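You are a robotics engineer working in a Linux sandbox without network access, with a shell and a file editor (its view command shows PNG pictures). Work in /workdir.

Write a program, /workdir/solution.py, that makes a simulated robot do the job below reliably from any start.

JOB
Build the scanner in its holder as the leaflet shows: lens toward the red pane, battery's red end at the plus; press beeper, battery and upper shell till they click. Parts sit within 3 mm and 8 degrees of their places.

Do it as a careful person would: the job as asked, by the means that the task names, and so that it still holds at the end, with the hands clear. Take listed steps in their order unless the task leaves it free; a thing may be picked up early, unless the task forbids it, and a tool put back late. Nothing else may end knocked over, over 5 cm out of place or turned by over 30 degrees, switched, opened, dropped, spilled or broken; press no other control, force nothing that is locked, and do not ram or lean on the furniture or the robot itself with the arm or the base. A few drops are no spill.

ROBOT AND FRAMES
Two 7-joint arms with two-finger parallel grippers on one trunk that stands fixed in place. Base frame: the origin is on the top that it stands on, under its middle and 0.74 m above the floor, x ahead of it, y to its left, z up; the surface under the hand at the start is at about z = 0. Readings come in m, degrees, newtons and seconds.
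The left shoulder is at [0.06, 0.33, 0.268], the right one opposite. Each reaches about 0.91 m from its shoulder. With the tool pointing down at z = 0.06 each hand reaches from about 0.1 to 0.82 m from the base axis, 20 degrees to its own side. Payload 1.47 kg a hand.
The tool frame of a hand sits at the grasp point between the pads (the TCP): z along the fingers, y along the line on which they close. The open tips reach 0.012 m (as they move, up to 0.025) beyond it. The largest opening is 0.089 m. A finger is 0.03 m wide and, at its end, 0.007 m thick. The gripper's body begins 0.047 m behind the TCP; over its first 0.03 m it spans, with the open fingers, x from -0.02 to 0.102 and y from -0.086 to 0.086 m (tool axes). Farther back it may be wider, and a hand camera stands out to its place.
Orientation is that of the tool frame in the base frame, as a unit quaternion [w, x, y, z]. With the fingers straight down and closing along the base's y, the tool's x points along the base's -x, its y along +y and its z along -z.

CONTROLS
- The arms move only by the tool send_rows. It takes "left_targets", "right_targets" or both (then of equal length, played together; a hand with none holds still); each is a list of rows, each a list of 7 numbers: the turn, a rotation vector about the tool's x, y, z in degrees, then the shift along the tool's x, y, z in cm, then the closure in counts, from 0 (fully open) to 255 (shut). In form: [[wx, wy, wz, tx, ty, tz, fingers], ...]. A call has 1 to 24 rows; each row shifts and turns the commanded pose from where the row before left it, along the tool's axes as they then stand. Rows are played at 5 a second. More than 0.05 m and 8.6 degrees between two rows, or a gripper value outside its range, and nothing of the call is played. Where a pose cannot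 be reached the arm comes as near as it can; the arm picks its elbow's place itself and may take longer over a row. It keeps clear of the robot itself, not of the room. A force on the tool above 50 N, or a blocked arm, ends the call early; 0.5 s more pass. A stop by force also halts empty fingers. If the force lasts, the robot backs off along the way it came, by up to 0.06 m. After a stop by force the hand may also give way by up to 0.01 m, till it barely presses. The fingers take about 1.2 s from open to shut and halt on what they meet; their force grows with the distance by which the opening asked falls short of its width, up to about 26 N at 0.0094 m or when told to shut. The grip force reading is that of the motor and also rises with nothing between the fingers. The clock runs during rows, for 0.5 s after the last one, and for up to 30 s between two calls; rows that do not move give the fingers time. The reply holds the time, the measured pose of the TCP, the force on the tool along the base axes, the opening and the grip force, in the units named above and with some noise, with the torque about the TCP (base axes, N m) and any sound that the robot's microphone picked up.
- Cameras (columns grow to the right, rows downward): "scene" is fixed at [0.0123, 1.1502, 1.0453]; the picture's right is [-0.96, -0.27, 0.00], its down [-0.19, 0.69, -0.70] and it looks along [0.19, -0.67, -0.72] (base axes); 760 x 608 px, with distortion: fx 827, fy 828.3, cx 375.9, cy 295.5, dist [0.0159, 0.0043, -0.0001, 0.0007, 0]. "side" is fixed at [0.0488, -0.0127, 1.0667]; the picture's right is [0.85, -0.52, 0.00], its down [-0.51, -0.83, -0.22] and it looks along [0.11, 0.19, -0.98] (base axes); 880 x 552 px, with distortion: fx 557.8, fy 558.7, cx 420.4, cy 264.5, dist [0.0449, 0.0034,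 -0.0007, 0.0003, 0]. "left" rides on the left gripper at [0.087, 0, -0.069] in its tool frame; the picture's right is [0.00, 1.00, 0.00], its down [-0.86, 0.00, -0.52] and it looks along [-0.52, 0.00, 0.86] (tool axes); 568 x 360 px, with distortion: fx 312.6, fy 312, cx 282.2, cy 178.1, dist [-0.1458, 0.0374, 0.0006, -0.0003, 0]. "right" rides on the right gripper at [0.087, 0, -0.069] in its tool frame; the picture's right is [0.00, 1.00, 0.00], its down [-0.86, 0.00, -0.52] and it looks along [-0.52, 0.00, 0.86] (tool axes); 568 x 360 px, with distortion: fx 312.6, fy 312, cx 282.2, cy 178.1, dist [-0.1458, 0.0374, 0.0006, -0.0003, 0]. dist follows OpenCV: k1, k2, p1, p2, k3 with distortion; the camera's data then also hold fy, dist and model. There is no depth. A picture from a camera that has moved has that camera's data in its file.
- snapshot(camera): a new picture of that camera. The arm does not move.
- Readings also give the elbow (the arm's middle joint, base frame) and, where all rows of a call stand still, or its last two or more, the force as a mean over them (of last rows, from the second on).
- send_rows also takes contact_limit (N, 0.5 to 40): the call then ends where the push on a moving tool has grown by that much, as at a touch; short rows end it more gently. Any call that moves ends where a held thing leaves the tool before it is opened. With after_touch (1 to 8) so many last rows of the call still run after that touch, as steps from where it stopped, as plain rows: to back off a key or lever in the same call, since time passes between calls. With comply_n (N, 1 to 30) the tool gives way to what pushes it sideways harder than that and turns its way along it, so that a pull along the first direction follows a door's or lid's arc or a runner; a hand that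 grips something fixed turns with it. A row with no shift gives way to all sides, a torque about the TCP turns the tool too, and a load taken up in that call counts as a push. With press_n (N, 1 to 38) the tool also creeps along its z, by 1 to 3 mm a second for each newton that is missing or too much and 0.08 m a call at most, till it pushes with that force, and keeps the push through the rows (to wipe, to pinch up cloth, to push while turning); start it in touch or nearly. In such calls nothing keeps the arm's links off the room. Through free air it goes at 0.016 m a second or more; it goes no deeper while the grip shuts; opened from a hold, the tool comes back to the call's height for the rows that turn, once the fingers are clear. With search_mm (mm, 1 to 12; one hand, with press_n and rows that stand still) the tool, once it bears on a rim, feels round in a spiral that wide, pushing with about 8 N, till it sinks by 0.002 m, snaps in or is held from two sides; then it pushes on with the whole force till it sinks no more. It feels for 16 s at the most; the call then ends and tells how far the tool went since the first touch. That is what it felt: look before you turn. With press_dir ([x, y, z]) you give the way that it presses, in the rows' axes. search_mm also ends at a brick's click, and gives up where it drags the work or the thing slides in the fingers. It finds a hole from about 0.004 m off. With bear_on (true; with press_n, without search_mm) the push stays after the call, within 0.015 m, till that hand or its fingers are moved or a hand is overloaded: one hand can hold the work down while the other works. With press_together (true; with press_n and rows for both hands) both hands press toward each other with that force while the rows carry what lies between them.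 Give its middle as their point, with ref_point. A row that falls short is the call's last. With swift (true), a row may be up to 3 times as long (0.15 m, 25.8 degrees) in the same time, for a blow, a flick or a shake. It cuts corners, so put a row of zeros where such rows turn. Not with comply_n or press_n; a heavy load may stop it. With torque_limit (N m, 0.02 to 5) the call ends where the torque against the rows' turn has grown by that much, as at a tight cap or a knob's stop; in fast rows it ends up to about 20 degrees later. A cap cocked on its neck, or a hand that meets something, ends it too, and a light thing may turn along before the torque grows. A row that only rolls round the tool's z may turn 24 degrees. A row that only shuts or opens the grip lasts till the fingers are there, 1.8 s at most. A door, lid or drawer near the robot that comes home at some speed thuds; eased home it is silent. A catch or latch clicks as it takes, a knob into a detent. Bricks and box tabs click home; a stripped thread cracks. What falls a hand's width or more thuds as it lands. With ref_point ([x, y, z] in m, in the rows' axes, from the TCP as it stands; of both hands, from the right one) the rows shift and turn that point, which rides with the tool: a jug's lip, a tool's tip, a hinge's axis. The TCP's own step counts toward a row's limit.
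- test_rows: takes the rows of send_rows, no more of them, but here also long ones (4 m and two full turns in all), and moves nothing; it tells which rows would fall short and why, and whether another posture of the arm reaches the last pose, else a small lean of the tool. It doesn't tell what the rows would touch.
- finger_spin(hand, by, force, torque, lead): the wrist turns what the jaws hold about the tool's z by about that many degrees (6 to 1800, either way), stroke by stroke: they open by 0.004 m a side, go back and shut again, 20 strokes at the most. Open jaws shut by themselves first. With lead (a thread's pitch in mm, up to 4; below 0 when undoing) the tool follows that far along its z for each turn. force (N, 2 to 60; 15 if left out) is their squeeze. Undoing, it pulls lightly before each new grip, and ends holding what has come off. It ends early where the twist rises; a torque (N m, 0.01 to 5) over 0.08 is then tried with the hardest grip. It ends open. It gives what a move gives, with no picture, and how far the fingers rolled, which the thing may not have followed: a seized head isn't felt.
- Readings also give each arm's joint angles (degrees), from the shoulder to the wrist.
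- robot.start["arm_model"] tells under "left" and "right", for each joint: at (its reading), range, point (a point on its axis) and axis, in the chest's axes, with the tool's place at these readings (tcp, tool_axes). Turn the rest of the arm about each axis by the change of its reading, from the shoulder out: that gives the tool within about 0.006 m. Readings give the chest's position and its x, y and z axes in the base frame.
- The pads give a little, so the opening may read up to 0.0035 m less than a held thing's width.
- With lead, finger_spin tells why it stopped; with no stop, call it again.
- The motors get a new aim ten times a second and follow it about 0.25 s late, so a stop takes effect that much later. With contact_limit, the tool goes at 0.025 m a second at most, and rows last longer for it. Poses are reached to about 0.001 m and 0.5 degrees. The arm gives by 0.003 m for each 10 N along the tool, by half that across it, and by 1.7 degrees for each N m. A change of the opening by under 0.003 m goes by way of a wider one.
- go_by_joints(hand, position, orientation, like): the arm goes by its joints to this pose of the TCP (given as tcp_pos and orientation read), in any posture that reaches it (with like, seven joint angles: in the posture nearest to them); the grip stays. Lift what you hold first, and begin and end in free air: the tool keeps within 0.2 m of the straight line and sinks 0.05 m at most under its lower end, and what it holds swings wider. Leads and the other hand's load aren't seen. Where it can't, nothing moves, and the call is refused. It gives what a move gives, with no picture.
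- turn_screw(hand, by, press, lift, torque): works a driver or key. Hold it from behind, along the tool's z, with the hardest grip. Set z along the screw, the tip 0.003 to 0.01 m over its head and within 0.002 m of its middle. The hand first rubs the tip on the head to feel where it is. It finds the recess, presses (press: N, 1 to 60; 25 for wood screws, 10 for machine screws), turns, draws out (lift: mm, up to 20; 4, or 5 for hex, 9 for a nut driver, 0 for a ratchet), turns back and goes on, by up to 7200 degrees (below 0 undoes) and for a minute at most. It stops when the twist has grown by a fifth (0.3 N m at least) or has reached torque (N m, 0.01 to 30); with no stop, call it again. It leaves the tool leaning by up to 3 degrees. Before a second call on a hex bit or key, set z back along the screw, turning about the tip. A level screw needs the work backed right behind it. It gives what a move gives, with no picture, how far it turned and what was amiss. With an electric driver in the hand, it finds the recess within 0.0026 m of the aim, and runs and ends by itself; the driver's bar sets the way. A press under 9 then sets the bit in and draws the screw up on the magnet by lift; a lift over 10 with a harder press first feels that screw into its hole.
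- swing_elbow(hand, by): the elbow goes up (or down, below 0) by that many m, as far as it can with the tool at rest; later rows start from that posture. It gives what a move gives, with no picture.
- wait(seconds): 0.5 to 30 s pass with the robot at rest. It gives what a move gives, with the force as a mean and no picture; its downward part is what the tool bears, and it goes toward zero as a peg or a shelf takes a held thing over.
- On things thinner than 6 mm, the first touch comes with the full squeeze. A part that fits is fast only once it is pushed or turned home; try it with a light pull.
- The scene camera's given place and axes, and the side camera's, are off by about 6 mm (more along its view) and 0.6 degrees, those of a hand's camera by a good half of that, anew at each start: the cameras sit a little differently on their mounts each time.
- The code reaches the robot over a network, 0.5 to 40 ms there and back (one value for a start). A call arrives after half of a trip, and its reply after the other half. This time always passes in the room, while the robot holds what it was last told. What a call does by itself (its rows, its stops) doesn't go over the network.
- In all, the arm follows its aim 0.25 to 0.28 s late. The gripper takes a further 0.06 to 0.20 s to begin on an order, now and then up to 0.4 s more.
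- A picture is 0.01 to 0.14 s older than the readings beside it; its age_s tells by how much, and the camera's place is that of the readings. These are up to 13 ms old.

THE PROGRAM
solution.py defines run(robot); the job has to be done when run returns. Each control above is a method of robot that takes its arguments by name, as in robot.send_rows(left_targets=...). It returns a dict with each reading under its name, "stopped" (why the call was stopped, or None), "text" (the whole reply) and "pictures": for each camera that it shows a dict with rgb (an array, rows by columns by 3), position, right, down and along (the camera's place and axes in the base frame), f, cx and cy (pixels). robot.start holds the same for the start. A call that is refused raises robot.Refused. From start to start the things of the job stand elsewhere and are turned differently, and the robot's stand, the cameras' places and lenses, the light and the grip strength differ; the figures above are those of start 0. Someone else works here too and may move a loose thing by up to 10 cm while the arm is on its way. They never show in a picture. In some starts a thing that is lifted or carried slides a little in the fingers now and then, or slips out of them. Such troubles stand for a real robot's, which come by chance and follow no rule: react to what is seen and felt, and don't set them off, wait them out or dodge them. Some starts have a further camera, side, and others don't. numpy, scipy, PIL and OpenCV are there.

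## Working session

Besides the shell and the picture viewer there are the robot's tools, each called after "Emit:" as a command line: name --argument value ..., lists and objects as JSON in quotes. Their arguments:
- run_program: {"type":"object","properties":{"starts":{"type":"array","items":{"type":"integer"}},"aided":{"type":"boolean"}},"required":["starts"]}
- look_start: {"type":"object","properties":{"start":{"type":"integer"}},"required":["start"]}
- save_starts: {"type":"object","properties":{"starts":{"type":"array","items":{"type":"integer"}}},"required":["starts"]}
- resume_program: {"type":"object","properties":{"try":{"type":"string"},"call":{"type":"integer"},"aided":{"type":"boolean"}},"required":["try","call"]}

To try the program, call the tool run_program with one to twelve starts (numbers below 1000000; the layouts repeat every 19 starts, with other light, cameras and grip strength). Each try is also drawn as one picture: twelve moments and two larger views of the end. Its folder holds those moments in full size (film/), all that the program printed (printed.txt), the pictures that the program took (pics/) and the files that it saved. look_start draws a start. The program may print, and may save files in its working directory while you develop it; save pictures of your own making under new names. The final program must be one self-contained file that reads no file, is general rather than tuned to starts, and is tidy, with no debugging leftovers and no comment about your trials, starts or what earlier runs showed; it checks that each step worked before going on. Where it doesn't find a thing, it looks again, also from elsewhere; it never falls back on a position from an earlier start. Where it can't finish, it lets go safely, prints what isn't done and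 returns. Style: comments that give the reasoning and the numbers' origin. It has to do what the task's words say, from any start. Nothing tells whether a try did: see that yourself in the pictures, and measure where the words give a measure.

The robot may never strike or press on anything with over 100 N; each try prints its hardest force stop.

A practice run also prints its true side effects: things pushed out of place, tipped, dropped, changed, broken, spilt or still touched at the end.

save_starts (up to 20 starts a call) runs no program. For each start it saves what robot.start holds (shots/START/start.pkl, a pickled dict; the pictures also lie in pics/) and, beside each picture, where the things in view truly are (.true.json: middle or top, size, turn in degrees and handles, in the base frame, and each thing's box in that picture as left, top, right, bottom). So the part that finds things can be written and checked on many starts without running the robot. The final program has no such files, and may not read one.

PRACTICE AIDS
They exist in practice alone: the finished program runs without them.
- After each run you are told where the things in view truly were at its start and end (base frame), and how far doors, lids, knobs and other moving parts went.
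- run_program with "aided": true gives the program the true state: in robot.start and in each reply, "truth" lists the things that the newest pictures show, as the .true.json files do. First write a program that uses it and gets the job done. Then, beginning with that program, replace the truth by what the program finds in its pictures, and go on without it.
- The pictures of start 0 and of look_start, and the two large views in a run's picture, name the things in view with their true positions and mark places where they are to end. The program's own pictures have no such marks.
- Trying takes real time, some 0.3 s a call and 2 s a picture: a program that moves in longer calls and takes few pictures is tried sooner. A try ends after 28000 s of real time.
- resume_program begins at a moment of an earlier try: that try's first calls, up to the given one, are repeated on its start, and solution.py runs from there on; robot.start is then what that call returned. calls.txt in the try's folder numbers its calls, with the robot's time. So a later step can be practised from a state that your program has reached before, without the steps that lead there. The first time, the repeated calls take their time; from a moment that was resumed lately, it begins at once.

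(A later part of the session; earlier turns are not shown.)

```bash
cd /workdir/src; cat s3_vis.py s4b_fallen.py
```

```text
# -------------------------------------------------------------------------------------------------
# Seeing

# Each colour's log(R/G), log(B/G) and log brightness less the mat's, then their spreads. Taking
# them against the mat in the same picture cancels the camera's cast and exposure. Glossy green
# and black have a second entry for when they glare.
COLOURS = {
    "yellow": (0.43, -0.95, 0.25, 0.12, 0.3, 0.5), "orange": (0.78, -0.6, -0.15, 0.17, 0.3, 0.6),
    "white": (0.23, 0.0, 0.3, 0.09, 0.06, 0.5), "label": (0.26, 0.03, 0.45, 0.08, 0.06, 0.3),
    "steel": (0.25, 0.02, 0.35, 0.09, 0.07, 0.45), "paper": (0.26, -0.02, 0.4, 0.06, 0.05, 0.4),
    "wood": (0.37, -0.23, 0.0, 0.08, 0.09, 0.45), "blue": (-0.25, 0.5, -0.05, 0.25, 0.15, 0.5),
    "red": (1.1, 0.0, -0.35, 0.4, 0.2, 0.5), "plus": (0.8, 0.02, -0.15, 0.22, 0.12, 0.5),
    "ruby": (1.0, -0.2, -0.75, 0.25, 0.2, 0.5), "lime": (-0.05, -0.48, -0.3, 0.18, 0.17, 0.6),
    "green": [(-0.2, -0.29, -0.5, 0.22, 0.11, 0.45), (0.1, -0.13, -0.05, 0.08, 0.05, 0.35)],
    "black": [(0.12, 0.02, -1.35, 0.18, 0.13, 0.5), (0.27, 0.06, -0.85, 0.07, 0.05, 0.25)],
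    "shell": (0.23, 0.08, -0.7, 0.09, 0.06, 0.45), "glass": (-0.3, 0.46, -1.0, 0.25, 0.15, 0.6),
    "metal": (0.18, 0.03, 0.0, 0.13, 0.07, 0.8), "gold": (0.42, -0.55, 0.0, 0.12, 0.22, 0.7)}
# The teal mat has a log(R/G) of -0.24 to -0.38, by the camera's cast. Seeking it from beyond that
# keeps grey things, which are 0.25 higher, from being taken for it where they fill the picture.
MAT_CHROMA = (-0.42, -0.05)


def bell(differences, spreads):
    return np.exp(-0.5 * ((differences / np.float32(spreads)) ** 2).sum(-1))


class Mount:
    """The correction of a hand camera's given place and axes, in the camera's own frame."""

    def __init__(self):
        self.fix = Pose()


class View:
    """One picture, with its camera's geometry; free marks the pixels that the robot does not cover."""

    def __init__(self, picture, mount):
        self.rgb, self.mount = np.asarray(picture["rgb"]), mount
        axes = np.array([picture["right"], picture["down"], picture["along"]], float).T
        self.given = Pose(Rotation.from_matrix(axes).as_matrix(), picture["position"])
        self.focal = np.array([picture["f"], picture.get("fy", picture["f"])], float)
        self.centre = np.array([picture["cx"], picture["cy"]], float)
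        self.dist = np.array(picture.get("dist", np.zeros(5)), float)
        self.free = np.ones(self.rgb.shape[:2], bool)
        self.image = cv2.GaussianBlur(self.rgb.astype(np.float32), (0, 0), 0.6)
        self.hand = self.posture = self.hues = self.plain = None
        self.maps = {}

    @property
    def pose(self):
        return self.given * self.mount.fix

    def from_hand(self):
        """The same picture with the tool frame in place of the base frame."""
        view = copy.copy(self)
        view.given = self.hand.inv() * self.given
        return view

    def project(self, points):
        q = self.pose.inv()(points)
        depth = np.maximum(q[..., 2], 1e-3)
        x, y = np.clip(q[..., 0] / depth, -2, 2), np.clip(q[..., 1] / depth, -2, 2)
        k1, k2, p1, p2, k3 = self.dist
        r = x * x + y * y
        g = 1 + r * (k1 + r * (k2 + r * k3))
        return self.centre + self.focal * np.stack([x * g + 2 * p1 * x * y + p2 * (r + 2 * x * x),
                                                    y * g + p1 * (r + 2 * y * y) + 2 * p2 * x * y], -1)

    def pixel_size(self, point):
        return np.linalg.norm(point - self.pose.t) / self.focal[0]

    def shows(self, points, border=4):
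        u, v = np.moveaxis(np.round(self.project(points)).astype(int), -1, 0)
        h, w = self.free.shape
        ok = (u >= border) & (u < w - border) & (v >= border) & (v < h - border)
        return ok & self.free[np.clip(v, 0, h - 1), np.clip(u, 0, w - 1)]

    def is_hidden(self, points, things):
        hidden = np.zeros(len(points), bool)
        for shape, pose in things:
            eye, rays = pose.inv()(self.pose.t), (points - self.pose.t) @ pose.R
            for solid in shape.solids:
                hidden[~hidden] = solid.hit(eye, rays[~hidden]) < 1
        return hidden

    def outline(self, corners):
        """The pixels of a convex body, and two more all round."""
        hull = cv2.convexHull(np.round(self.project(corners)).astype(np.int32))
        mask = cv2.fillConvexPoly(np.zeros(self.free.shape, np.uint8), hull, 1)
        return cv2.polylines(mask, [hull], True, 1, 4) > 0

    def cover(self, corners):
        self.free &= ~self.outline(corners)

    def cover_ball(self, middle, radius):
        toward = np.subtract(middle, self.pose.t)
        distance = np.linalg.norm(toward)
        if toward @ self.pose.R[:, 2] > 0.3 * distance and distance > 1.2 * radius:
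            across = unit(np.cross(toward, self.pose.R[:, 0]))
            rim = apply(spin(unit(toward), np.arange(0.0, 360, 20)), across)
            self.cover(middle + rim * radius / np.sqrt(1 - (radius / distance) ** 2))

    def measure_mat(self):
        """Express all pixels against the mat. plain rates how much each is like the mat around it."""
        if self.hues is not None:
            return
        r, g, b = np.moveaxis(np.log(self.image + 6), -1, 0)
        hues = np.dstack([r - g, b - g, np.log(self.image.mean(2) + 6)])
        mat = np.r_[MAT_CHROMA, 4.6]
        for width in (0.1, 0.07, 0.07):
            weight = bell(hues - mat, (width, width, 1)) * self.free + 1e-9
            mat = np.average(hues.reshape(-1, 3), 0, weight.ravel())
        self.hues = (hues - mat).astype(np.float32)
        # Sheen and shade change the mat slowly across the picture.
        weight = weight.astype(np.float32)[..., None]
        local = cv2.blur(self.hues * weight, (61, 61)) / (cv2.blur(weight, (61, 61))[..., None] + 0.02)
        self.plain = bell(self.hues - local, (0.08, 0.06, 0.45))

    def is_mat(self, points):
        """Which of a grid of points show the mat's hue."""
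        self.measure_mat()
        hues = cv2.remap(self.hues, np.float32(self.project(points)), None, cv2.INTER_LINEAR)
        return self.shows(points) & (hues[..., 0] < 0.1) & (abs(hues[..., 1]) < 0.1)

    def resemblance(self, colour):
        self.measure_mat()
        return sum(bell(self.hues - c[:3], c[3:]) for c in np.atleast_2d(np.float32(COLOURS[colour])))

    def expect(self, things):
        """Count the known things as plain too, fully so where the picture has their colour."""
        masks = {}
        for shape, pose in things:
            for prism in shape.prisms:
                if (self.pose.inv()(pose(prism.corners))[:, 2] > 0).any():
                    masks[prism.colour] = masks.get(prism.colour, False) | self.outline(pose(prism.corners))
        self.measure_mat()
        self.maps = {}
        for colour, mask in masks.items():
            self.plain = np.maximum(self.plain, mask * (np.maximum(self.resemblance(colour), 0.3) if colour else 1))

    def compare(self, before, spot):
        """Count as plain what looks as it did, give or take a pixel, in an earlier picture from here."""
        points = spot + np.c_[circle(0, 0, 0.06, 8), np.zeros(8)]
        shift = cv2.findHomography(before.project(points), self.project(points))[0]
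        self.measure_mat()
        before.measure_mat()
        old = cv2.warpPerspective(before.hues, shift, self.free.shape[::-1], borderMode=cv2.BORDER_REPLICATE)
        self.plain = np.max([bell(self.hues - np.roll(old, (du, dv), (0, 1)), (0.07, 0.07, 0.12))
                             for du in (-1, 0, 1) for dv in (-1, 0, 1)], 0)

    def likeness(self, colours, points):
        """For each colour, from 0 to 1, how much a grid of points looks like it rather than plain."""
        where, seen = self.project(points).astype(np.float32), self.shows(points, 1)
        for name in set(colours) - set(self.maps):
            like = self.resemblance(name)
            self.maps[name] = np.float32(like / (like + self.plain + 0.03))
        return {name: np.where(seen, cv2.remap(self.maps[name], where, None, cv2.INTER_LINEAR), np.float32(UNSEEN))
                for name in colours}

    def marks(self, part, pose, others):
        """0.6 for each of a part's marks that shows where this pose puts it, -0.4 for each that is missing.

        A mark is taken against the ground beside it, since mirroring faces may have any brightness.
        """
        self.measure_mat()
        total = 0.0
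        for normal, *patches in part.cues:
            points = pose(np.array([point for _, point in patches]) * MM)
            facing = pose.R @ normal @ unit(self.pose.t - points[0])
            if facing > 0.2 and self.shows(points).all() and not self.is_hidden(points, others).any():
                seen = np.subtract(*cv2.remap(self.hues, np.float32([self.project(points)]), None, cv2.INTER_LINEAR)[0])
                step = np.subtract(*(np.atleast_2d(COLOURS[colour])[0, :3] for colour, _ in patches))
                weighed = step * (1, 1, 0.12)  # brightness varies three times as much as hue
                total += min(2 * facing, 1) * (np.clip(2 * seen @ weighed / (step @ weighed), 0, 1) - 0.4)
        return total

    def edge_lines(self, points, along):
        """Where edge points fall in the picture, and the unit normals of their edges there."""
        uv = self.project(points)
        tangent = unit(self.project(points + 0.2 * MM * along) - uv)
        return uv, np.c_[-tangent[:, 1], tangent[:, 0]]

    def find_edges(self, uv, normal, reach):
        """Along each normal, the offset (px) of the best colour step within reach, and its contrast."""
        steps = np.arange(-np.ceil(reach) - 1.5, np.ceil(reach) + 1.6, 0.5)
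        profile = 0
        for side in (-1, 0, 1):
            where = (uv + side * normal[:, ::-1] * (1, -1))[:, None] + steps[:, None] * normal[:, None]
            profile = profile + cv2.remap(self.image, where.astype(np.float32), None, cv2.INTER_CUBIC,
                                          borderMode=cv2.BORDER_REPLICATE) / 3
        slope = np.linalg.norm(profile[:, 2:] - profile[:, :-2], axis=2)
        left, mid, right = slope[:, :-2], slope[:, 1:-1], slope[:, 2:]
        offsets = steps[2:-2]
        merit = np.where((mid >= left) & (mid > right), mid * np.exp(-(offsets / reach) ** 2), 0)
        rows, best = np.arange(len(uv)), merit.argmax(1)
        a, b, c = left[rows, best], mid[rows, best], right[rows, best]
        offset = offsets[best] + 0.25 * np.clip((a - c) / np.minimum(a - 2 * b + c, -1e-6), -1, 1)
        # Steps count against the local brightness, since the dark shells have faint edges.
        contrast = b / (profile[rows, best + 2].mean(1) + 25) * (merit[rows, best] > 0)
        return offset, contrast


UNSEEN = 0.3  # the likeness of a hidden pixel: it speaks neither for a thing nor much against it
FULL_CONTRAST = 0.12
# How far a pose may be off before a fit: mm along, then degrees about the base's axes.
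FLAT = (20, 20, 1e-3, 1e-3, 1e-3, 20)


def refine(shape, pose, views, loose=FLAT, reaches=(4, 2.5, 1.5, 1.5), others=(), calibrate=False):
    """Fit a shape's edges to the views; returns the pose and the share of its edges that fit.

    Each round looks so many pixels far for edges. With calibrate the camera's mount is fitted too.
    """
    start, mount = pose, views[0].mount
    prior = np.r_[np.array(loose[:3]) * MM, np.radians(loose[3:])]
    prior = np.r_[prior, np.r_[5 * MM, 5 * MM, 8 * MM, np.radians([0.6] * 3)] if calibrate else [1e-9] * 6]
    share = 0.0
    for reach in reaches:
        found = []
        for view in views:
            keep = shape.visible(pose, view, others)
            if len(keep):
                uv, normal = view.edge_lines(pose(shape.points[keep]), shape.along[keep] @ pose.R.T)
                offset, contrast = view.find_edges(uv, normal, reach)
                found.append((view, shape.points[keep], uv + offset[:, None] * normal, normal,
                              np.clip(contrast / FULL_CONTRAST, 0, 1)))
        if not found:
            return pose, 0.0
        for _ in range(3):
            J, miss, weight = [], [], []
            for view, local, target, normal, strength in found:
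                P, cam = pose(local), view.pose
                uv = view.project(P)
                g = np.stack([dot(view.project(P + 1e-5 * e) - uv, normal) / 1e-5 for e in np.eye(3)], 1)
                J.append(np.c_[g, np.cross(P - pose.t, g), -g @ cam.R, -np.cross(P - cam.t, g) @ cam.R])
                miss.append(dot(target - uv, normal))
                weight.append(strength ** 2)
            J, miss, weight = np.vstack(J), np.concatenate(miss), np.concatenate(weight)
            share = float(np.mean(np.sqrt(weight) * np.exp(-(miss / 1.2) ** 2)))
            weight = weight / (1 + (miss / (0.35 * reach)) ** 2)
            off = np.r_[pose.t - start.t, Rotation.from_matrix(pose.R @ start.R.T).as_rotvec(),
                        mount.fix.t, Rotation.from_matrix(mount.fix.R).as_rotvec()]
            off[6:] *= calibrate
            A = J * prior
            step = prior * np.linalg.solve(A.T @ (A * weight[:, None]) + np.eye(12),
                                           A.T @ (weight * miss) - off / prior)
            pose = Pose(Rotation.from_rotvec(step[3:6]).as_matrix() @ pose.R, pose.t + step[:3])
            if calibrate:
                mount.fix = mount.fix * Pose(Rotation.from_rotvec(step[9:]).as_matrix(), step[6:9])
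    return pose, share


class Finder:
    """Finds one shape, lying one way up, by its colours and then by its edges."""

    def __init__(self, shape, rest=Pose()):
        self.shape = shape
        coloured = rest(np.vstack([p.corners for p in shape.prisms if p.colour]))
        low, high = coloured.min(0), coloured.max(0)
        self.rest = rest.shifted(-np.r_[(low + high)[:2] / 2, low[2]])
        self.size, self.height = np.linalg.norm((high - low)[:2]), high[2] - low[2]
        self.breadth = np.sqrt(np.sort(high - low)[1:].prod())
        self.pitch = max(self.size / 40, 0.8 * MM)

    def spots(self, view, region):
        """Places where a patch of the shape's size has its colours and the surroundings have not, and how clearly."""
        pitch = max(self.breadth / 8, 2 * MM)
        xy = grid(np.arange(*region[:2], pitch), np.arange(*region[2:], pitch))
        points = np.dstack([xy, np.full(xy.shape[:2], self.height / 2)])
        like = np.max(list(view.likeness(self.shape.colours, points).values()), 0)
        inner, outer = (cv2.GaussianBlur(like, (0, 0), k * self.breadth / pitch) for k in (0.3, 0.8))
        peak = np.where(inner > UNSEEN + 0.02, inner - outer, 0)
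        found = (peak >= cv2.dilate(peak, np.ones((7, 7)))) & (peak > 0.08)
        return points[found], peak[found]

    def match(self, view, spot, level, yaws, slack, pitch):
        """The best (score, spot, yaw) within slack of a spot. The score is the likeness of the shape's
        patches to their colours, less that of a halo round the shape."""
        half, play = int((0.55 * self.size + 0.6 * self.height) / pitch) + 4, int(slack / pitch) + 1
        steps = np.arange(-half - play, half + play + 1) * pitch
        points = np.dstack([spot + grid(steps, steps), np.full((len(steps),) * 2, level + self.height / 2)])
        maps = view.likeness(self.shape.colours, points)
        anything = np.max(list(maps.values()), 0)
        rays, best = points[play:-play, play:-play].reshape(-1, 3) - view.pose.t, (-np.inf, spot, 0.0)
        for yaw in yaws:
            pose = Pose.flat(*spot, level, yaw) * self.rest
            met, colour = self.shape.paint(pose.inv()(view.pose.t), rays @ pose.R)
            met, colour = met.reshape(2 * half + 1, -1), colour.reshape(2 * half + 1, -1)
            halo = np.float32((cv2.dilate(np.uint8(met), np.ones((7, 7))) > 0) & ~met)
            score = -cv2.matchTemplate(anything, halo, cv2.TM_CCORR) / (halo.sum() + 1e-6)
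            patches = {name: np.float32(colour == name) for name in maps}
            # Weighing by the root of the area lets small marks tell one end of a thing from the other.
            total = sum(np.sqrt(patch.sum()) for patch in patches.values())
            for name, patch in patches.items():
                score += cv2.matchTemplate(maps[name], patch, cv2.TM_CCORR) / (np.sqrt(patch.sum()) * total + 1e-6)
            _, top, _, cell = cv2.minMaxLoc(score)
            if top > best[0]:
                best = top, spot + (np.array(cell) - play) * pitch, yaw
        return best

    @staticmethod
    def rate(shape, pose, view):
        """The colour score of a shape in just this pose."""
        finder = Finder(shape, Pose(pose.R))
        *spot, level = pose.t - finder.rest.t
        return finder.match(view, np.array(spot), level, [0.0], 0, finder.pitch)[0]

    def examine(self, view, spot, level, others):
        """(colour score, edge share, pose) of the shape near a spot, standing on that level."""
        yaws = np.arange(0, 360, 15.0)
        score, spot, yaw = self.match(view, spot, level, yaws, 0.35 * self.size + 0.004, 1.6 * self.pitch)
        for step in (6.0, 2.0) if score > 0.05 else ():
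            yaws = yaw + np.array([-step, 0, step])
            score, spot, yaw = self.match(view, spot, level, yaws, 3 * self.pitch, self.pitch)
        pose = Pose.flat(*spot, level, yaw) * self.rest
        if score < 0.1:
            return score, 0.0, pose
        reach = np.clip(1.5 * self.pitch / view.pixel_size(pose.t), 2.5, 10)
        pose, share = refine(self.shape, pose, [view], FLAT, (reach, max(reach / 2, 2), 1.5), others)
        return score, share, pose


CHANCE = 0.3  # the share of edges that fit in a wrong pose
QUARTER_TURNS = Rotation.create_group("O").as_matrix()  # the 24 turns of a cube


class Volume:
    """How much some views say, for each cell of a box of space, that a lost part is there (0 to 1).

    The views must know what is plain in them. Only a spot that has the part's colours in all views
    that show it gets near 1; the inside of the table and of known things gets 0.
    """

    def __init__(self, table, part, views, low, high, pitch):
        self.low, self.pitch = np.array(low), pitch
        points = np.stack(np.meshgrid(*map(np.arange, low, high, [pitch] * 3), indexing="ij"), -1)
        cells, points = points.shape[:3], np.float32(points).reshape(len(points), -1, 3)
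        relief = Relief(table.others(part), margin=0)
        total, count = np.log(UNSEEN), 1
        for view in views:
            ray = (view.pose.t - points) / (view.pose.t - points)[..., 2:]
            seen = view.shows(points) & (table.inset(points - ray * points[..., 2:]) > 0.02)
            for rise in (4, 8, 12, 17, 23):
                seen &= relief.gap(points + ray * rise * MM) > 0
            like = np.max(list(view.likeness(part.colours, points).values()), 0)
            total, count = total + seen * np.log(like + 0.05), count + seen
        self.values = np.float32(np.exp(total / count) * (relief.gap(points) > -1.5 * MM)).reshape(cells)
        self.seen = (count > 1).reshape(cells)
        self.borne = (relief.gap(points) < 0.03).reshape(cells)  # no part lies with its middle higher up

    def blurred(self, by):
        return ndimage.gaussian_filter(self.values, by / self.pitch, mode="constant")

    def peaks(self, breadth):
        """The spots, clearest first, at which a thing so broad stands out."""
        self.values *= self.seen
        peak = self.blurred(0.25 * breadth) - self.blurred(0.7 * breadth)
        found = (peak >= ndimage.maximum_filter(peak, int(2 * breadth / self.pitch))) & (peak > 0.03) & self.borne
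        note("      peaks", np.sort(peak[found])[::-1][:6])
        return self.low + self.pitch * np.argwhere(found)[np.argsort(-peak[found])]

    def climb(self, part, R, t, random):
        """Jiggle many poses (R, middle t) of the part, keeping each change that brings more of its
        edges into the filled cells. Returns them with their scores."""
        size = np.linalg.norm(part.size)
        chosen = random.permutation(len(part.points))[:120]
        edges = (part.points - 0.6 * self.pitch * (part.n1 + part.n2) - part.middle)[chosen]
        for blur, turn, shift in ((0.06, 14, 0.08), (0.03, 6, 0.04), (0.015, 3, 0.015)):
            values, score = self.blurred(blur * size), np.zeros(len(R))
            for step in range(50):
                reach = random.random((2, len(R), 1)) * (step > 0)
                R2 = Rotation.from_rotvec(random.normal(size=t.shape) * turn * reach[0], degrees=True).as_matrix() @ R
                t2 = t + random.normal(size=t.shape) * shift * size * reach[1]
                cells = np.round((R2 @ edges.T + (t2 - self.low)[..., None]) / self.pitch).astype(int)
                new = values.take(np.ravel_multi_index(cells.swapaxes(0, 1), values.shape, "clip")).mean(1)
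                better = new > score
                R[better], t[better], score[better] = R2[better], t2[better], new[better]
        return R, t, score


def leads(table, part, views):
    """Spots anywhere on the table at which a lost part may lie."""
    breadth = np.sqrt(np.sort(part.size)[:2].prod())
    pitch = max(3.5 * MM, breadth / 6)
    volume = Volume(table, part, views, (*table.mat[0], -pitch), (*table.mat[1] - (SILL, 0), 0.065), pitch)
    return volume.peaks(max(breadth, 0.012))


def locate(table, part, views, spot, random):
    """(merit, pose) of a part that lies anyhow near a spot, from views of several sides."""
    size, others = np.linalg.norm(part.size), table.others(part, spot)
    reach = 0.7 * size + 0.01
    volume = Volume(table, part, views, np.maximum(spot - reach, (-1, -1, -0.006)),
                    np.minimum(spot + reach, (1, 1, 0.085)), max(size / 45, 0.8 * MM))
    R = np.array([spin(UP, yaw) @ rest.R for stage in RESTS for rest in stage for yaw in range(0, 360, 15)])
    R = np.vstack([R, Rotation.random(150, random).as_matrix()])
    R, t, score = volume.climb(part, R, np.tile(spot, (len(R), 1)), random)
    # Outlines do not tell a boxy part's faces apart, so the best few are tried with all faces swapped.
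    best = np.argsort(-score)[:12:4]
    more = (R[best, None] @ QUARTER_TURNS).reshape(-1, 3, 3), t[best].repeat(len(QUARTER_TURNS), 0)
    R, t, score = map(np.concatenate, zip((R, t, score), volume.climb(part, *more, random)))
    guesses = []
    for i in np.argsort(-score)[:np.sum(score > 0.85 * score.max())]:
        pose = part.unrolled(Pose(R[i], t[i] - R[i] @ part.middle))
        if len(guesses) < 36 and not any(part.is_near(pose, guess, 0.15 * size, 20) for guess in guesses):
            guesses.append(pose)

    def shown(pose):
        return sum(len(part.visible(pose, view, others)) for view in views)

    def rate(pose, loose=(3, 3, 3, 8, 8, 8), far=()):
        """Of two poses that fit equally well, the one that accounts for more edges is right."""
        pose, share = refine(part, pose, views, loose, (*far, 5, 3, 2, 1.5), others)
        share = CHANCE + (share - CHANCE) * shown(pose) / usual
        looks = [Finder.rate(part, pose, view) + 0.5 * view.marks(part, pose, others) for view in views]
        return share + np.mean(looks), pose

    usual = max(np.median([shown(pose) for pose in guesses]), len(part.points) / 2)
    fits = sorted(map(rate, guesses), key=lambda fit: -fit[0])
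    # Rows of like edges, as on a shell's walls, can hold a fit some mm off. So look farther for
    # edges from the best fits, and shake them.
    for step in range(12):
        pose = part.turned(fits[step % 3 % len(fits)][1], spin(unit(random.normal(size=3)), 6.0 * (step > 2)))
        pose = pose.shifted(random.normal(size=3) * 0.02 * size * (step > 2))
        fits = sorted([*fits, rate(pose, (10, 10, 10, 10, 10, 10), (140 * size, 90 * size, 50 * size))], key=lambda fit: -fit[0])
    for fit in fits[:4]:
        note(f"      fit {len(guesses)} {score.max():.2f} {fit[0]:.2f} {sp(fit[1])}")
    merit, pose = fits[0][0], part.unrolled(fits[0][1])
    # What lies flat on something flat is known more exactly from that than from the pictures.
    middle = pose(part.middle)
    rest = max((rest for stage in RESTS for rest in stage), key=lambda rest: rest.R[2] @ pose.R[2])
    flat = Pose.flat(0, 0, 0, (pose * rest.inv()).yaw) * rest
    flat = standing(part, flat.shifted(middle - flat(part.middle)), table.floor(middle))
    if part.is_near(pose, flat, 3 * MM, 10):
        rating, flat = rate(flat, FLAT)
        note(f"      flat {rating:.2f} {sp(flat)}")
        if rating > merit - 0.2 or part.is_near(pose, flat, 3 * MM, 3):
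            return merit, flat
    return merit, pose
```

```bash
cd /workdir/src; cat s6_arm.py devhooks.py drops.py
```

```text
FINGERS_DOWN = np.diag([-1.0, 1.0, -1.0])
# The gripper, measured: its opening (mm) at each closure, and how far the tips then reach beyond
# the TCP, from touching the table.
COUNTS = (250, 225, 210, 190, 170, 150, 100, 0)
OPENINGS = (1.7, 10.4, 15.9, 22.7, 29.8, 36.8, 54.0, 88.8)
TIP_REACH = (24.7, 25.0, 25.2, 25.3, 25.1, 24.6, 22.5, 12.5)
OPEN, SHUT = 0.0888, 255
TRAVEL_HEIGHT = 0.125  # of the TCP: a held part then clears the finished scanner by 4 cm
BENDS = (0.008, 0.033)  # the heights at which the way out from a grip bends
# Balls that wrap the gripper: x, y, z in the tool frame and radius. The last three stand for the
# camera, its bracket and the box opposite it.
HAND_BALLS = np.array([(0, 0, -0.20, 0.042), (0, 0, -0.155, 0.042), (0, 0.02, -0.11, 0.04),
                       (0, -0.02, -0.11, 0.04), (0, 0.03, -0.07, 0.026), (0, -0.03, -0.07, 0.026),
                       (0.09, 0, -0.078, 0.024), (0.058, 0, -0.11, 0.02), (-0.052, 0, -0.11, 0.028)])
# The same for the robot's own stand at the base origin: foot, bracket and the pole that leans back.
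STAND_BALLS = np.array([(0, 0, 0.02, 0.045), (0, 0, 0.06, 0.04)]
                       + [(x, 0, 0.095, 0.028) for x in (0.035, 0, -0.04, -0.07)]
                       + [(-0.01 - 0.2 * (z - 0.1), 0, z, 0.018) for z in np.arange(0.13, 0.9, 0.03)])
STILL = np.zeros(6)


class Dropped(Failed):
    """The held part has left the fingers."""


class Blocked(Failed):
    """An arm did not get to where it was sent."""


def tip_reach(width):
    return float(np.interp(width / MM, OPENINGS, TIP_REACH)) * MM


def hand_pose(position, heading, lean=0.0):
    """Fingers down with the camera's side toward heading; lean swings the camera up and over."""
    return Pose(spin(UP, heading - 180) @ spin([0, 1, 0], lean) @ FINGERS_DOWN, position)


def backed_off(hand, height):
    """The hand so much higher on its way out: up along the pads' faces out of a slot, then a little
    back along the fingers, which keeps a leaning hand off what it leans away from, then straight up."""
    y = hand.R[:, 1]
    slant = -y[:2] * y[2] / (1 - y[2] ** 2) * min(height, BENDS[0])
    return hand.shifted(np.r_[slant - hand.R[:2, 2] * (np.clip(height, *BENDS) - BENDS[0]), height])


def above(hand):
    return backed_off(hand, TRAVEL_HEIGHT - hand.t[2])


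def finger_boxes(width):
    """(low, high) corners, in the tool frame, of boxes that wrap both fingers: pad, rib and linkage."""
    tip = tip_reach(width) / MM
    spans = [(15.5, 0, 7.5, 0, 45), (15, 0, 14, 15, 50), (20, 2, 24, 32, 70), (20, 10, 50, 47, 70)]
    return [(np.array([(-x, y0, tip - z1), (x, y1, tip - z0)]) * MM + (0, width / 2, 0)) * (1, side, 1)
            for x, y0, y1, z0, z1 in spans for side in (1, -1)]


def lowest_tip(hand, width):
    return min(hand(box_points(box, (2, 2, 2)))[:, 2].min() for box in finger_boxes(width)[:2])


def hand_gap(relief, pose, width):
    """How far fingers and gripper stay above the things on the table."""
    fingers = np.vstack([box_points(box, (17, 6, 8)) for box in finger_boxes(width)])
    bottoms = [pose(ball[:3]) + ball[3] * np.c_[circle(0, 0, 0.6, 8), np.full(8, -1.0)] for ball in HAND_BALLS]
    return relief.gap(np.vstack([pose(fingers), *bottoms])).min()


class Arm:
    """One arm. rest is its posture while the other works; load is the part in its fingers."""

    def __init__(self, cell, name):
        start = cell.reading
        self.cell, self.name, self.mount = cell, name, Mount()
        self.kin = kin = Kinematics(start["arm_model"][name], np.array(start["chest position"]), start["chest axes"])
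        self.side = np.sign(kin.shoulder[1])
        self.closure, self.rest, self.load = 0, self.q, None
        self.barred = []  # poses that looked good but were out of reach or gave no hold
        self.hand_in_camera = View(start["pictures"][name], self.mount).given.inv() * self.pose
        S, E, W, a = kin.shoulder, kin.points[3], kin.points[4], kin.axes
        upper, fore = unit(kin.points[2] - S), a[4] * np.sign(a[4] @ (E - W))
        # (link, middle, radius) of the balls that wrap the arm, sized from the pictures:
        # 0-5 column and shoulder, 6-10 upper arm and elbow, 11-14 forearm, 15-17 wrist.
        self.balls = [(0, S - UP * d, 0.05) for d in (0.06, 0.11, 0.16, 0.207)]
        self.balls += [(0, S + a[1] * d, 0.055) for d in (-0.045, 0.045)]
        self.balls += [(1, S + upper * d, 0.05) for d in (0.08, 0.15, 0.22)]
        self.balls += [(2, E + a[3] * d, 0.055) for d in (-0.04, 0.04)]
        self.balls += [(4, W + fore * d, 0.05) for d in (0.28, 0.21, 0.14, 0.07)]
        self.balls += [(5, W + a[5] * d, 0.045) for d in (-0.025, 0.025)]
        self.balls += [(6, kin.tcp - kin.tool[:, 2] * 0.25, 0.045)]

    def read(self, what):
        return self.cell.reading[f"{self.name}_{what}"]

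    @property
    def q(self):
        return np.array(self.read("joint angles"), float)

    @property
    def pose(self):
        w, x, y, z = self.read("orientation")
        return Pose(Rotation.from_quat([x, y, z, w]).as_matrix(), self.read("tcp_pos"))

    @property
    def width(self):
        return self.read("width")

    @property
    def other(self):
        return next(arm for arm in self.cell.arms if arm is not self)

    # Planning

    def body(self, q, width=OPEN):
        """Middles and radii of the balls round arm (0-17), hand (18-26) and fingers (27-32)."""
        links = self.kin.links(q)
        arm = [apply(links[k][0], c) + links[k][1] for k, c, _ in self.balls]
        fingers = [(0, s * (width / 2 + out), z, r) for s in (1, -1)
                   for out, z, r in ((0.017, -0.04, 0.024), (0, -0.005, 0.018), (0, 0.017, 0.018))]
        hand = np.vstack([HAND_BALLS, fingers])
        R, t = links[6]
        tool = [apply(R, self.kin.tool @ c + self.kin.tcp) + t for c in hand[:, :3]]
        return np.stack(arm + tool, -2), np.r_[[r for _, _, r in self.balls], hand[:, 3]]

    def clearance(self, q, width):
        """The least gap to the room, the stand, the resting other arm and itself, for each posture."""
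        c, r = self.body(q, width)
        other, other_radii = self.other.body(self.other.rest)

        def gap(own, middles, radii):
            return np.linalg.norm(c[:, own, None] - middles, axis=-1) - r[own, None] - radii

        # The robot refuses to come nearer to itself than 38 mm (other arm) and 24 mm (own column) by
        # these balls, as test_rows shows; to the camera and the fingers it allows a little less.
        moving, wrist, hand = slice(6, None), slice(15, None), slice(18, None)
        spared = np.r_[np.zeros(24), np.full(3, 0.018), np.full(6, 0.008)]
        gaps = [gap(moving, other, other_radii + 0.038) + spared[moving, None],
                gap(moving, STAND_BALLS[:, :3], STAND_BALLS[:, 3]),
                gap(wrist, c[:, None, :8], r[:8] + 0.024) + spared[wrist, None],
                gap(hand, c[:, None, 11:13], r[11:13]),
                c[:, 6:18, 2] - r[6:18] - 0.03,
                c[:, 18:27, 2] - r[18:27] - 0.004,
                self.cell.table.distance(c[:, moving]) - r[moving]]
        return np.min([g.reshape(len(c), -1).min(1) for g in gaps], 0)

    def strain(self, q):
        """How poor a posture is for straight moves: near a joint's end, or near a singular one."""
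        spare = np.minimum(q - self.kin.low, self.kin.high - q)
        cost = (np.clip(1 - spare / (30, 30, 30, 14, 20, 20, 30), 0, 1) ** 2).sum(1) * 6
        cost += 6 * np.clip(1 - abs(q[:, 5]) / 28, 0, 1) ** 2 + 3 * np.clip(1 - q[:, 3] / 45, 0, 1) ** 2
        return cost + (q[:, 2] / 70) ** 2  # a swung elbow is kept for places that need it

    def postures(self, pose, width, margin):
        """The postures for a pose that are clear by a margin, and their costs."""
        q = self.kin.inverse(pose.t, pose.R)
        q = q[(abs(q[:, 2]) < 120) & (q[:, 5] > 10)]
        if not len(q):
            return q, np.zeros(0)
        room = self.clearance(q, width)
        cost = self.strain(q) + 2 * np.clip(1 - room / 0.03, 0, 1) ** 2
        return q[room > margin], cost[room > margin]

    def plan(self, poses, width=OPEN, margin=0.004):
        """The cost and the first posture of the best way through poses that follow each other closely."""
        q, cost = self.postures(poses[-1], width, margin)
        for pose in poses[-2::-1]:
            if len(q):
                before, own = self.postures(pose, width, margin)
                jump = abs(before[:, None] - q).max(2)
                q, cost = before, own + np.where(jump < 50, cost + (jump / 50) ** 2, np.inf).min(1)
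        barred = any(np.less(poses[i].gap(pose), (0.005, 8)).all() for pose in self.barred for i in (0, -1))
        if barred or not np.isfinite(cost).any():
            return np.inf, None
        return cost.min() / len(poses), q[cost.argmin()]

    def viewpoints(self, spot, count, height, lean):
        """Poses at that height from which the camera looks at a spot, from up to so many sides."""
        camera, found = self.hand_in_camera.inv(), []
        for side in bearing(spot - self.kin.shoulder) + (np.arange(count) - (count - 1) / 2) * 360 / count:
            for more, turn in itertools.product((0, 15, 30), (0, 15, -15, 30, -30)):
                hand = hand_pose((0, 0, height), side + turn, lean + more)
                eye, axis = hand(camera.t), hand.R @ camera.R[:, 2]
                hand = hand.shifted(spot - eye - axis * (spot[2] - eye[2]) / axis[2])
                if self.plan([hand], margin=0.02)[0] < 5:
                    found.append(hand)
                    break
        # Going round from the nearer end saves the wrist a whole turn.
        return min(found, found[::-1], key=lambda poses: len(poses) and poses[0].gap(self.pose)[1])

    def is_clear(self, a, b):
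        """Whether the straight way between two postures keeps off everything."""
        q = np.linspace(a, b, int(abs(b - a).max() / 4) + 3)
        room, height = self.clearance(q, self.width), self.kin.forward(q)[0][:, 2]
        # Ends that are tight themselves may be left and reached as tightly.
        inward = np.minimum(np.linalg.norm(q - a, axis=1), np.linalg.norm(q - b, axis=1))
        need = np.minimum(min(room[0], room[-1]) - 0.003 + inward * 0.0005, 0.02)
        return bool(np.all(room >= need) and height.min() >= min(height[0], height[-1], TRAVEL_HEIGHT) - 0.012)

    def route(self, goal):
        """Postures that lead to the goal: straight if that is clear, else by random detours."""
        start = self.q
        if self.is_clear(start, goal):
            return [goal]
        spread = np.maximum(abs(goal - start) * 0.3, (25, 20, 15, 25, 20, 25, 30))
        vias = (start + goal) / 2 + self.cell.random.normal(size=(400, 7)) * spread
        vias = vias[np.all((vias > self.kin.low + 5) & (vias < self.kin.high - 5), 1)]
        vias = vias[(self.clearance(vias, self.width) > 0.03) & (self.kin.forward(vias)[0][:, 2] > TRAVEL_HEIGHT)]
        vias = sorted(vias, key=lambda v: np.linalg.norm(v - start) + np.linalg.norm(v - goal))
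        outward, inward = [], []
        for via in vias[:150]:
            out, back = self.is_clear(start, via), self.is_clear(via, goal)
            if out and back:
                return [via, goal]
            outward += [via] * out
            inward += [via] * back
        for a in outward[:12]:
            for b in inward[:12]:
                if self.is_clear(a, b):
                    return [a, b, goal]
        raise Blocked(f"the {self.name} arm finds no clear way")

    # Moving

    def call(self, control, **arguments):
        """Send a control; returns why it stopped early, if it did."""
        stopped = self.cell.call(control, **arguments)["stopped"] or ""
        if self.load and "left the tool" in stopped:
            self.cell.call("wait", seconds=1.5)  # the fingers close if they really are empty
        if self.load and self.width < 2.5 * MM:
            part, self.load = self.load.part, None
            self.cell.table.lose(part, self.pose(UP * 0.025))
            raise Dropped(f"the {part.name} slipped out of the fingers")
        return stopped

    def go_by_joints(self, q, pose=None):
        """One joint move, split where the tool would swing wide, so the robot takes it as planned."""
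        way = self.kin.forward(np.linspace(self.q, q, 9))[0]
        if np.linalg.norm(way - np.linspace(way[0], way[-1], 9), axis=1).max() > 0.15:
            self.go_by_joints((self.q + q) / 2)
            return self.go_by_joints(q, pose)
        pose = pose or Pose(*self.kin.forward(q)[::-1])
        x, y, z, w = Rotation.from_matrix(pose.R).as_quat()
        try:
            self.call("go_by_joints", hand=self.name, position=pose.t.tolist(), orientation=[w, x, y, z],
                      like=q.tolist())
        except self.cell.robot.Refused as refusal:
            note("      REFUSED", self.q, q, str(refusal)[:150])
            # Rows can trace the same way; only the elbow is then left to the robot.
            for p, R in zip(*self.kin.forward(np.linspace(self.q, q, int(abs(q - self.q).max() / 25) + 2)[1:-1])):
                self.move(Pose(R, p), step=0.04, settle=0)
            self.move(pose, step=0.04)
        if self.pose.gap(pose)[0] > 0.01:
            raise Blocked(f"the {self.name} arm was stopped on its way")

    def travel(self, pose, q=None):
        """Go to a pose in free air, with the other arm out of the way."""
        if q is None:
            q = self.plan([pose], self.width)[1]
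        if q is None:
            raise Blocked(f"the {self.name} arm cannot get there")
        self.other.park()
        self.rise()
        try:
            for via in self.route(q)[:-1]:
                self.go_by_joints(via)
            self.go_by_joints(q, pose)
        except Blocked:
            self.barred.append(pose)
            raise

    def park(self):
        if not self.is_parked():
            self.rise()
            for via in self.route(self.rest):
                self.go_by_joints(via)
            self.rest = self.q

    def is_parked(self):
        return abs(self.q - self.rest).max() < 10

    def rise(self, height=TRAVEL_HEIGHT):
        climb = height - self.pose.t[2]
        if climb > 0.01:
            bends = [backed_off(self.pose, h) for h in BENDS if h < climb]
            # At the end of the arm's range, a good half of the height will do.
            self.move(backed_off(self.pose, climb), by=bends, settle=0, short_by=0.4 * height)

    def targets(self, rows):
        return {self.name + "_targets": [[*map(float, row), self.closure] for row in rows]}

    def send(self, rows, **options):
        return self.call("send_rows", **self.targets(rows), **options)

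    def check_way(self, target):
        """Ask the robot about the way down to a target, since its own limits are known only roughly."""
        rows = self.rows_through([backed_off(target, h) for h in BENDS[::-1]] + [target], 0.012)
        answer = self.cell.robot.test_rows(**self.targets(rows))["text"]
        if "fall short" in answer:
            self.barred.append(target)
            note("      BARRED", answer)
            raise Blocked(f"the {self.name} arm cannot reach down there")

    def rows_to(self, start, target, step, most=23):
        """Equal rows along the straight way between two poses."""
        distance, angle = start.gap(target)
        count = int(np.clip(np.ceil(max(distance / step, angle / 7)), 1, most))
        turn = Rotation.from_matrix(start.R.T @ target.R).as_rotvec() / count
        shift = start.R.T @ (target.t - start.t) / count
        return [np.r_[np.degrees(turn), 100 * Rotation.from_rotvec(-k * turn).apply(shift)] for k in range(count)]

    def rows_through(self, poses, step):
        return [row for a, b in zip([self.pose, *poses], poses) for row in self.rows_to(a, b, step, 18)]

    def move(self, target, step=0.025, settle=1, by=(), short_by=0.01):
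        """A straight move in free air, or one by way of some near poses; settle adds still rows so
        that the arm has arrived on return."""
        for _ in range(3):
            stopped = self.send(self.rows_through([*by, target], step) + [STILL] * settle)
            # A move away from something that was pressed first takes the strain off the arm, and it
            # can count as losing that thing, which ends the call.
            if self.pose.gap(target)[0] < 4 * MM or (stopped and "left the tool" not in stopped):
                break
            by = ()
        if self.pose.gap(target)[0] > short_by:
            raise Blocked(f"the {self.name} arm was stopped on its way")

    def align(self, target):
        """Move, then correct once: the joints' friction leaves up to 1 mm after each move."""
        self.move(target)
        if self.pose.gap(target)[0] > 0.6 * MM:
            self.move(Pose(target.R, (self.pose.t + target.t) / 2))

    def feel(self, target, limit, step=0.0015):
        """Move gently toward a target; tells whether something stopped the hand by that force."""
        return "force" in self.send(self.rows_to(self.pose, target, step), contact_limit=limit)

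    def push(self, force):
        """Push straight down till that force is met. The arm gives by 0.3 mm a newton on the way."""
        return self.feel(self.pose.raised(-(4 + 0.35 * force) * MM), force, step=0.001 if force > 14 else 0.0015)

    def set_fingers(self, closure):
        self.closure = int(round(closure))
        self.send([STILL] * 2)

    def open_to(self, width):
        self.load = None
        self.set_fingers(np.interp(width / MM, OPENINGS, COUNTS))

    def look(self):
        """A picture from the hand's camera, with the robot itself masked out."""
        view = View(self.cell.call("snapshot", camera=self.name)["pictures"][self.name], self.mount)
        view.hand, view.posture = view.given * self.hand_in_camera, self.q
        for box in finger_boxes(self.width):
            view.cover(view.hand(box_points(box, (2, 2, 2))))
        balls = [STAND_BALLS] + [np.c_[arm.body(arm.q)][:18 if arm is self else None] for arm in self.cell.arms]
        for *middle, radius in np.vstack(balls):
            view.cover_ball(middle, radius + 0.004)
        return view

    def look_from(self, poses, postures=()):
        """Pictures from those poses that the arm gets to, with the empty fingers wide open and so out of the way."""
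        views = []
        for pose, q in itertools.zip_longest(poses, postures):
            with contextlib.suppress(Blocked):
                self.travel(pose, q)
                if self.closure:
                    self.set_fingers(0)
                views.append(self.look())
        note(f"      look {len(views)} of {len(poses)}") if len(views) < len(poses) else None
        return views


class Cell:
    """The robot with its newest readings, and its table."""

    def __init__(self, robot):
        self.robot, self.reading = robot, dict(robot.start)
        self.part, self.clicked = None, set()  # the part being worked on, and those heard to click
        self.random = np.random.default_rng(0)
        self.table = Table()
        self.arms = [Arm(self, "left"), Arm(self, "right")]
        # The flanges that hold stand and arms to the table, and the plugs behind the arms.
        fixed = [Prism(circle(0, 0, 50), 0, 15)]
        for x, y, _ in (arm.kin.shoulder / MM for arm in self.arms):
            fixed += [Prism(circle(x, y, 64), 0, 15), block(x - 115, x, y - 30, y + 30, 0, 65, None)]
        self.table.places[Shape(fixed, spacing=50)] = Pose()

    def call(self, control, **arguments):
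        reply = getattr(self.robot, control)(**arguments)
        self.reading.update(reply)
        if re.search("heard.*(snap|click)", reply["text"]):
            self.clicked.add(self.part)
        return reply


# ---- development hooks ----
import pickle, time, os
np.set_printoptions(suppress=True, precision=2, linewidth=200)
TRUTH, N, CUR = {}, [0, 0], ["start"]
NAMES = {LOWER: 'lower scanner shell', ENGINE: 'scan engine', PANE: 'red scanner pane', LENS: 'green lamp lens', BOARD: 'green circuit board', BEEPER: 'black beeper', SWITCH: 'white trigger switch', TRIGGER: 'orange trigger', BATTERY: 'blue battery', CONTACT: 'charging contact plate', UPPER: 'upper scanner shell', RACK: 'small parts rack', FULL_RACK: 'small parts rack'}
KEYS = dict({p.name: p for p in PARTS}, holder=HOLDER, rack=RACK, leaflet=LEAFLET)
LOG = [None]
def note(*a):
    if LOG[0]: print(*a, file=LOG[0], flush=True)
    else: print(*a)
def sp(p): return "none" if p is None else f"{p.t*1000} yaw {p.yaw:.1f} tilt {p.tilt:.1f}"
def sm(m): return f"mount {m.fix.t*1000} {Rotation.from_matrix(m.fix.R).as_rotvec(degrees=True)}"
def middle_of(shape): return (shape.corners.min(0) + shape.corners.max(0)) / 2
def versus(shape, pose):
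    t = TRUTH.get(NAMES.get(shape))
    if t is None or pose is None: return ""
    per = getattr(shape, 'period', 360)
    return f"<err {(pose(middle_of(shape)) - t['centre'])*1000} yaw {(pose.yaw - t['yaw'] + per/2) % per - per/2:.1f} tilt {t['tilt']}>"
def true_slip(arm):
    t = TRUTH.get(NAMES[arm.load.part])
    if t is None: return ""
    return f"{(arm.pose.inv()(t['centre']) - arm.load.tool.inv()(middle_of(arm.load.part)))*1000} tilt {t['tilt']}"
def install():
    LOG[0] = open('log.txt', 'w'); _print = __import__('builtins').print
    def both(*a, **k):
        if 'file' not in k: _print(*a, file=LOG[0], flush=True)
        _print(*a, **k)
    globals()['print'] = both
    _call, _look, _build_in = Cell.call, Arm.look, Job.build_in
    def call(self, control, **k):
        r = _call(self, control, **k); N[0] += 1
        for t in r.get('truth', []) or []: TRUTH[t['name']] = t
        ex = [l for l in r['text'].split('\n') if not l.startswith(('left', 'right', 'clock', 'chest')) and control in ('send_rows', 'wait') and 'stopped in' not in l and 'stops so far' not in l] + [l for l in r['text'].split('\n') if 'heard' in l and control == 'go_by_joints']
        if (r['stopped'] and 'as much as was asked' not in r['stopped']) or ex: note('      call', N[0], control, (r['stopped'] or '')[:110], ex)
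        return r
    def look(self):
        v = _look(self); N[1] += 1
        pickle.dump(dict(pictures={self.name: self.cell.reading['pictures'][self.name]}, reading={k: x for k, x in self.cell.reading.items() if k not in ('pictures', 'truth', 'arm_model')}, truth=dict(TRUTH), fix=(self.mount.fix.R, self.mount.fix.t), free=np.packbits(v.free), places=places_of(self.cell), mat=self.cell.table.mat, load=self.load and (self.load.part.name, self.load.tool.R, self.load.tool.t), caller=__import__('sys')._getframe(1).f_code.co_name), open(f'{CUR[0].replace(" ", "")}_{N[1]:03d}.pkl', 'wb'))
        note(f"      pic {N[1]} call {N[0]}")
        return v
    def build_in(self, part):
        CUR[0] = part.name; note('=====', part.name, 'call', N[0], 'clock', self.cell.reading['clock'], 'cpu', round(time.process_time()))
        pickle.dump(dict(places=places_of(self.cell), fix=[(a.mount.fix.R, a.mount.fix.t) for a in self.arms], rest=[a.rest for a in self.arms], closure=[a.closure for a in self.arms], truth=TRUTH, first=FIRST[0], mat=self.table.mat, hv=(self.holder_views[0].name, [{k: x for k, x in v.__dict__.items() if k in ('rgb', 'focal', 'centre', 'dist', 'free', 'posture')} | dict(given=(v.given.R, v.given.t), hand=(v.hand.R, v.hand.t)) for v in self.holder_views[1]]), done=[p.name for p in self.done], N=N), open(f'state{N[0]}.pk', 'wb'))
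        return _build_in(self, part)
    Cell.call, Arm.look, Job.build_in = call, look, build_in
def places_of(cell): return {n: (cell.table.places[s].R, cell.table.places[s].t) for n, s in KEYS.items() if s in cell.table.places}
FIRST, RESUME, STOP, _run = [None], None, None, run
def restore(robot, path):
    S = pickle.load(open(path, 'rb')); FIRST[0] = robot.start = S['first']; job = Job(robot); N[:] = S['N']; TRUTH.update(S['truth'])
    job.cell.call('wait', seconds=0.5); job.places.update({KEYS[n]: Pose(*p) for n, p in S['places'].items()}); job.done |= {KEYS[n] for n in S['done']}; job.clicked |= job.done; job.table.mat = S.get('mat', job.table.mat)
    for a, f, r, c in zip(job.arms, S['fix'], S['rest'], S['closure']): a.mount.fix = Pose(*f); a.rest = r; a.closure = c
    if 'hv' in S:
        arm = next(a for a in job.arms if a.name == S['hv'][0]); views = []
        for d in S['hv'][1]:
            v = View(job.cell.reading['pictures'][arm.name] if arm.name in job.cell.reading['pictures'] else S['first']['pictures'][arm.name], arm.mount); v.__dict__.update(d); v.given, v.hand = Pose(*d['given']), Pose(*d['hand']); v.image = cv2.GaussianBlur(v.rgb.astype(np.float32), (0, 0), 0.6); views.append(v)
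        job.holder_views = arm, views
    return job
def run(robot):
    install()
    if RESUME:
        job = restore(robot, RESUME)
        for _ in range(20):
            if job.missing and PARTS.index(job.missing[0]) < (STOP or 11): job.build_in(job.missing[0])
        return job.withdraw()
    FIRST[0] = {k: v for k, v in robot.start.items() if k != 'pictures'}; FIRST[0]['pictures'] = {k: robot.start['pictures'][k] for k in ('left', 'right')}
    for t in robot.start.get('truth', []): TRUTH[t['name']] = t
    _run(robot)
    print('END clock', 'cpu', round(time.process_time()))

# ---- forced drops ----
DROPS = globals().get('DROPS', 'all')
_seat, _dropped = Job.seat, set()
def seat_with_drop(self, seat):
    arm, part = seat.arm, seat.grip.part
    if part not in _dropped and (DROPS == 'all' or any(d in part.name for d in DROPS)):
        _dropped.add(part)
        rng = np.random.default_rng(int(abs(FIRST[0]['left_wrist_force'][0] * 1000 + arm.pose.t.sum() * 1e6)))
        arm.rise()
        goal = above(seat.pose * seat.grip.tool)
        share = min(rng.uniform(0, 1.15), 1)
        p, R = arm.kin.forward(arm.q + share * (seat.q - arm.q))
        lean = rng.uniform(0, 8 if part in (LOWER, UPPER) else 25)
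        pose = Pose(spin(unit(np.r_[rng.normal(size=2), 0]), lean) @ R, np.r_[p[:2], TRAVEL_HEIGHT])
        try: arm.travel(pose)
        except Blocked: pass
        note(f"   FORCED DROP share {share:.2f} lean {lean:.0f} at {arm.pose.t * 1000}")
        load, arm.load = arm.load, None
        arm.set_fingers(np.interp(arm.width / MM + 8, OPENINGS, COUNTS)); arm.set_fingers(SHUT)
        arm.load = load
        arm.call('wait', seconds=0.5)
    return _seat(self, seat)
Job.seat = seat_with_drop
```

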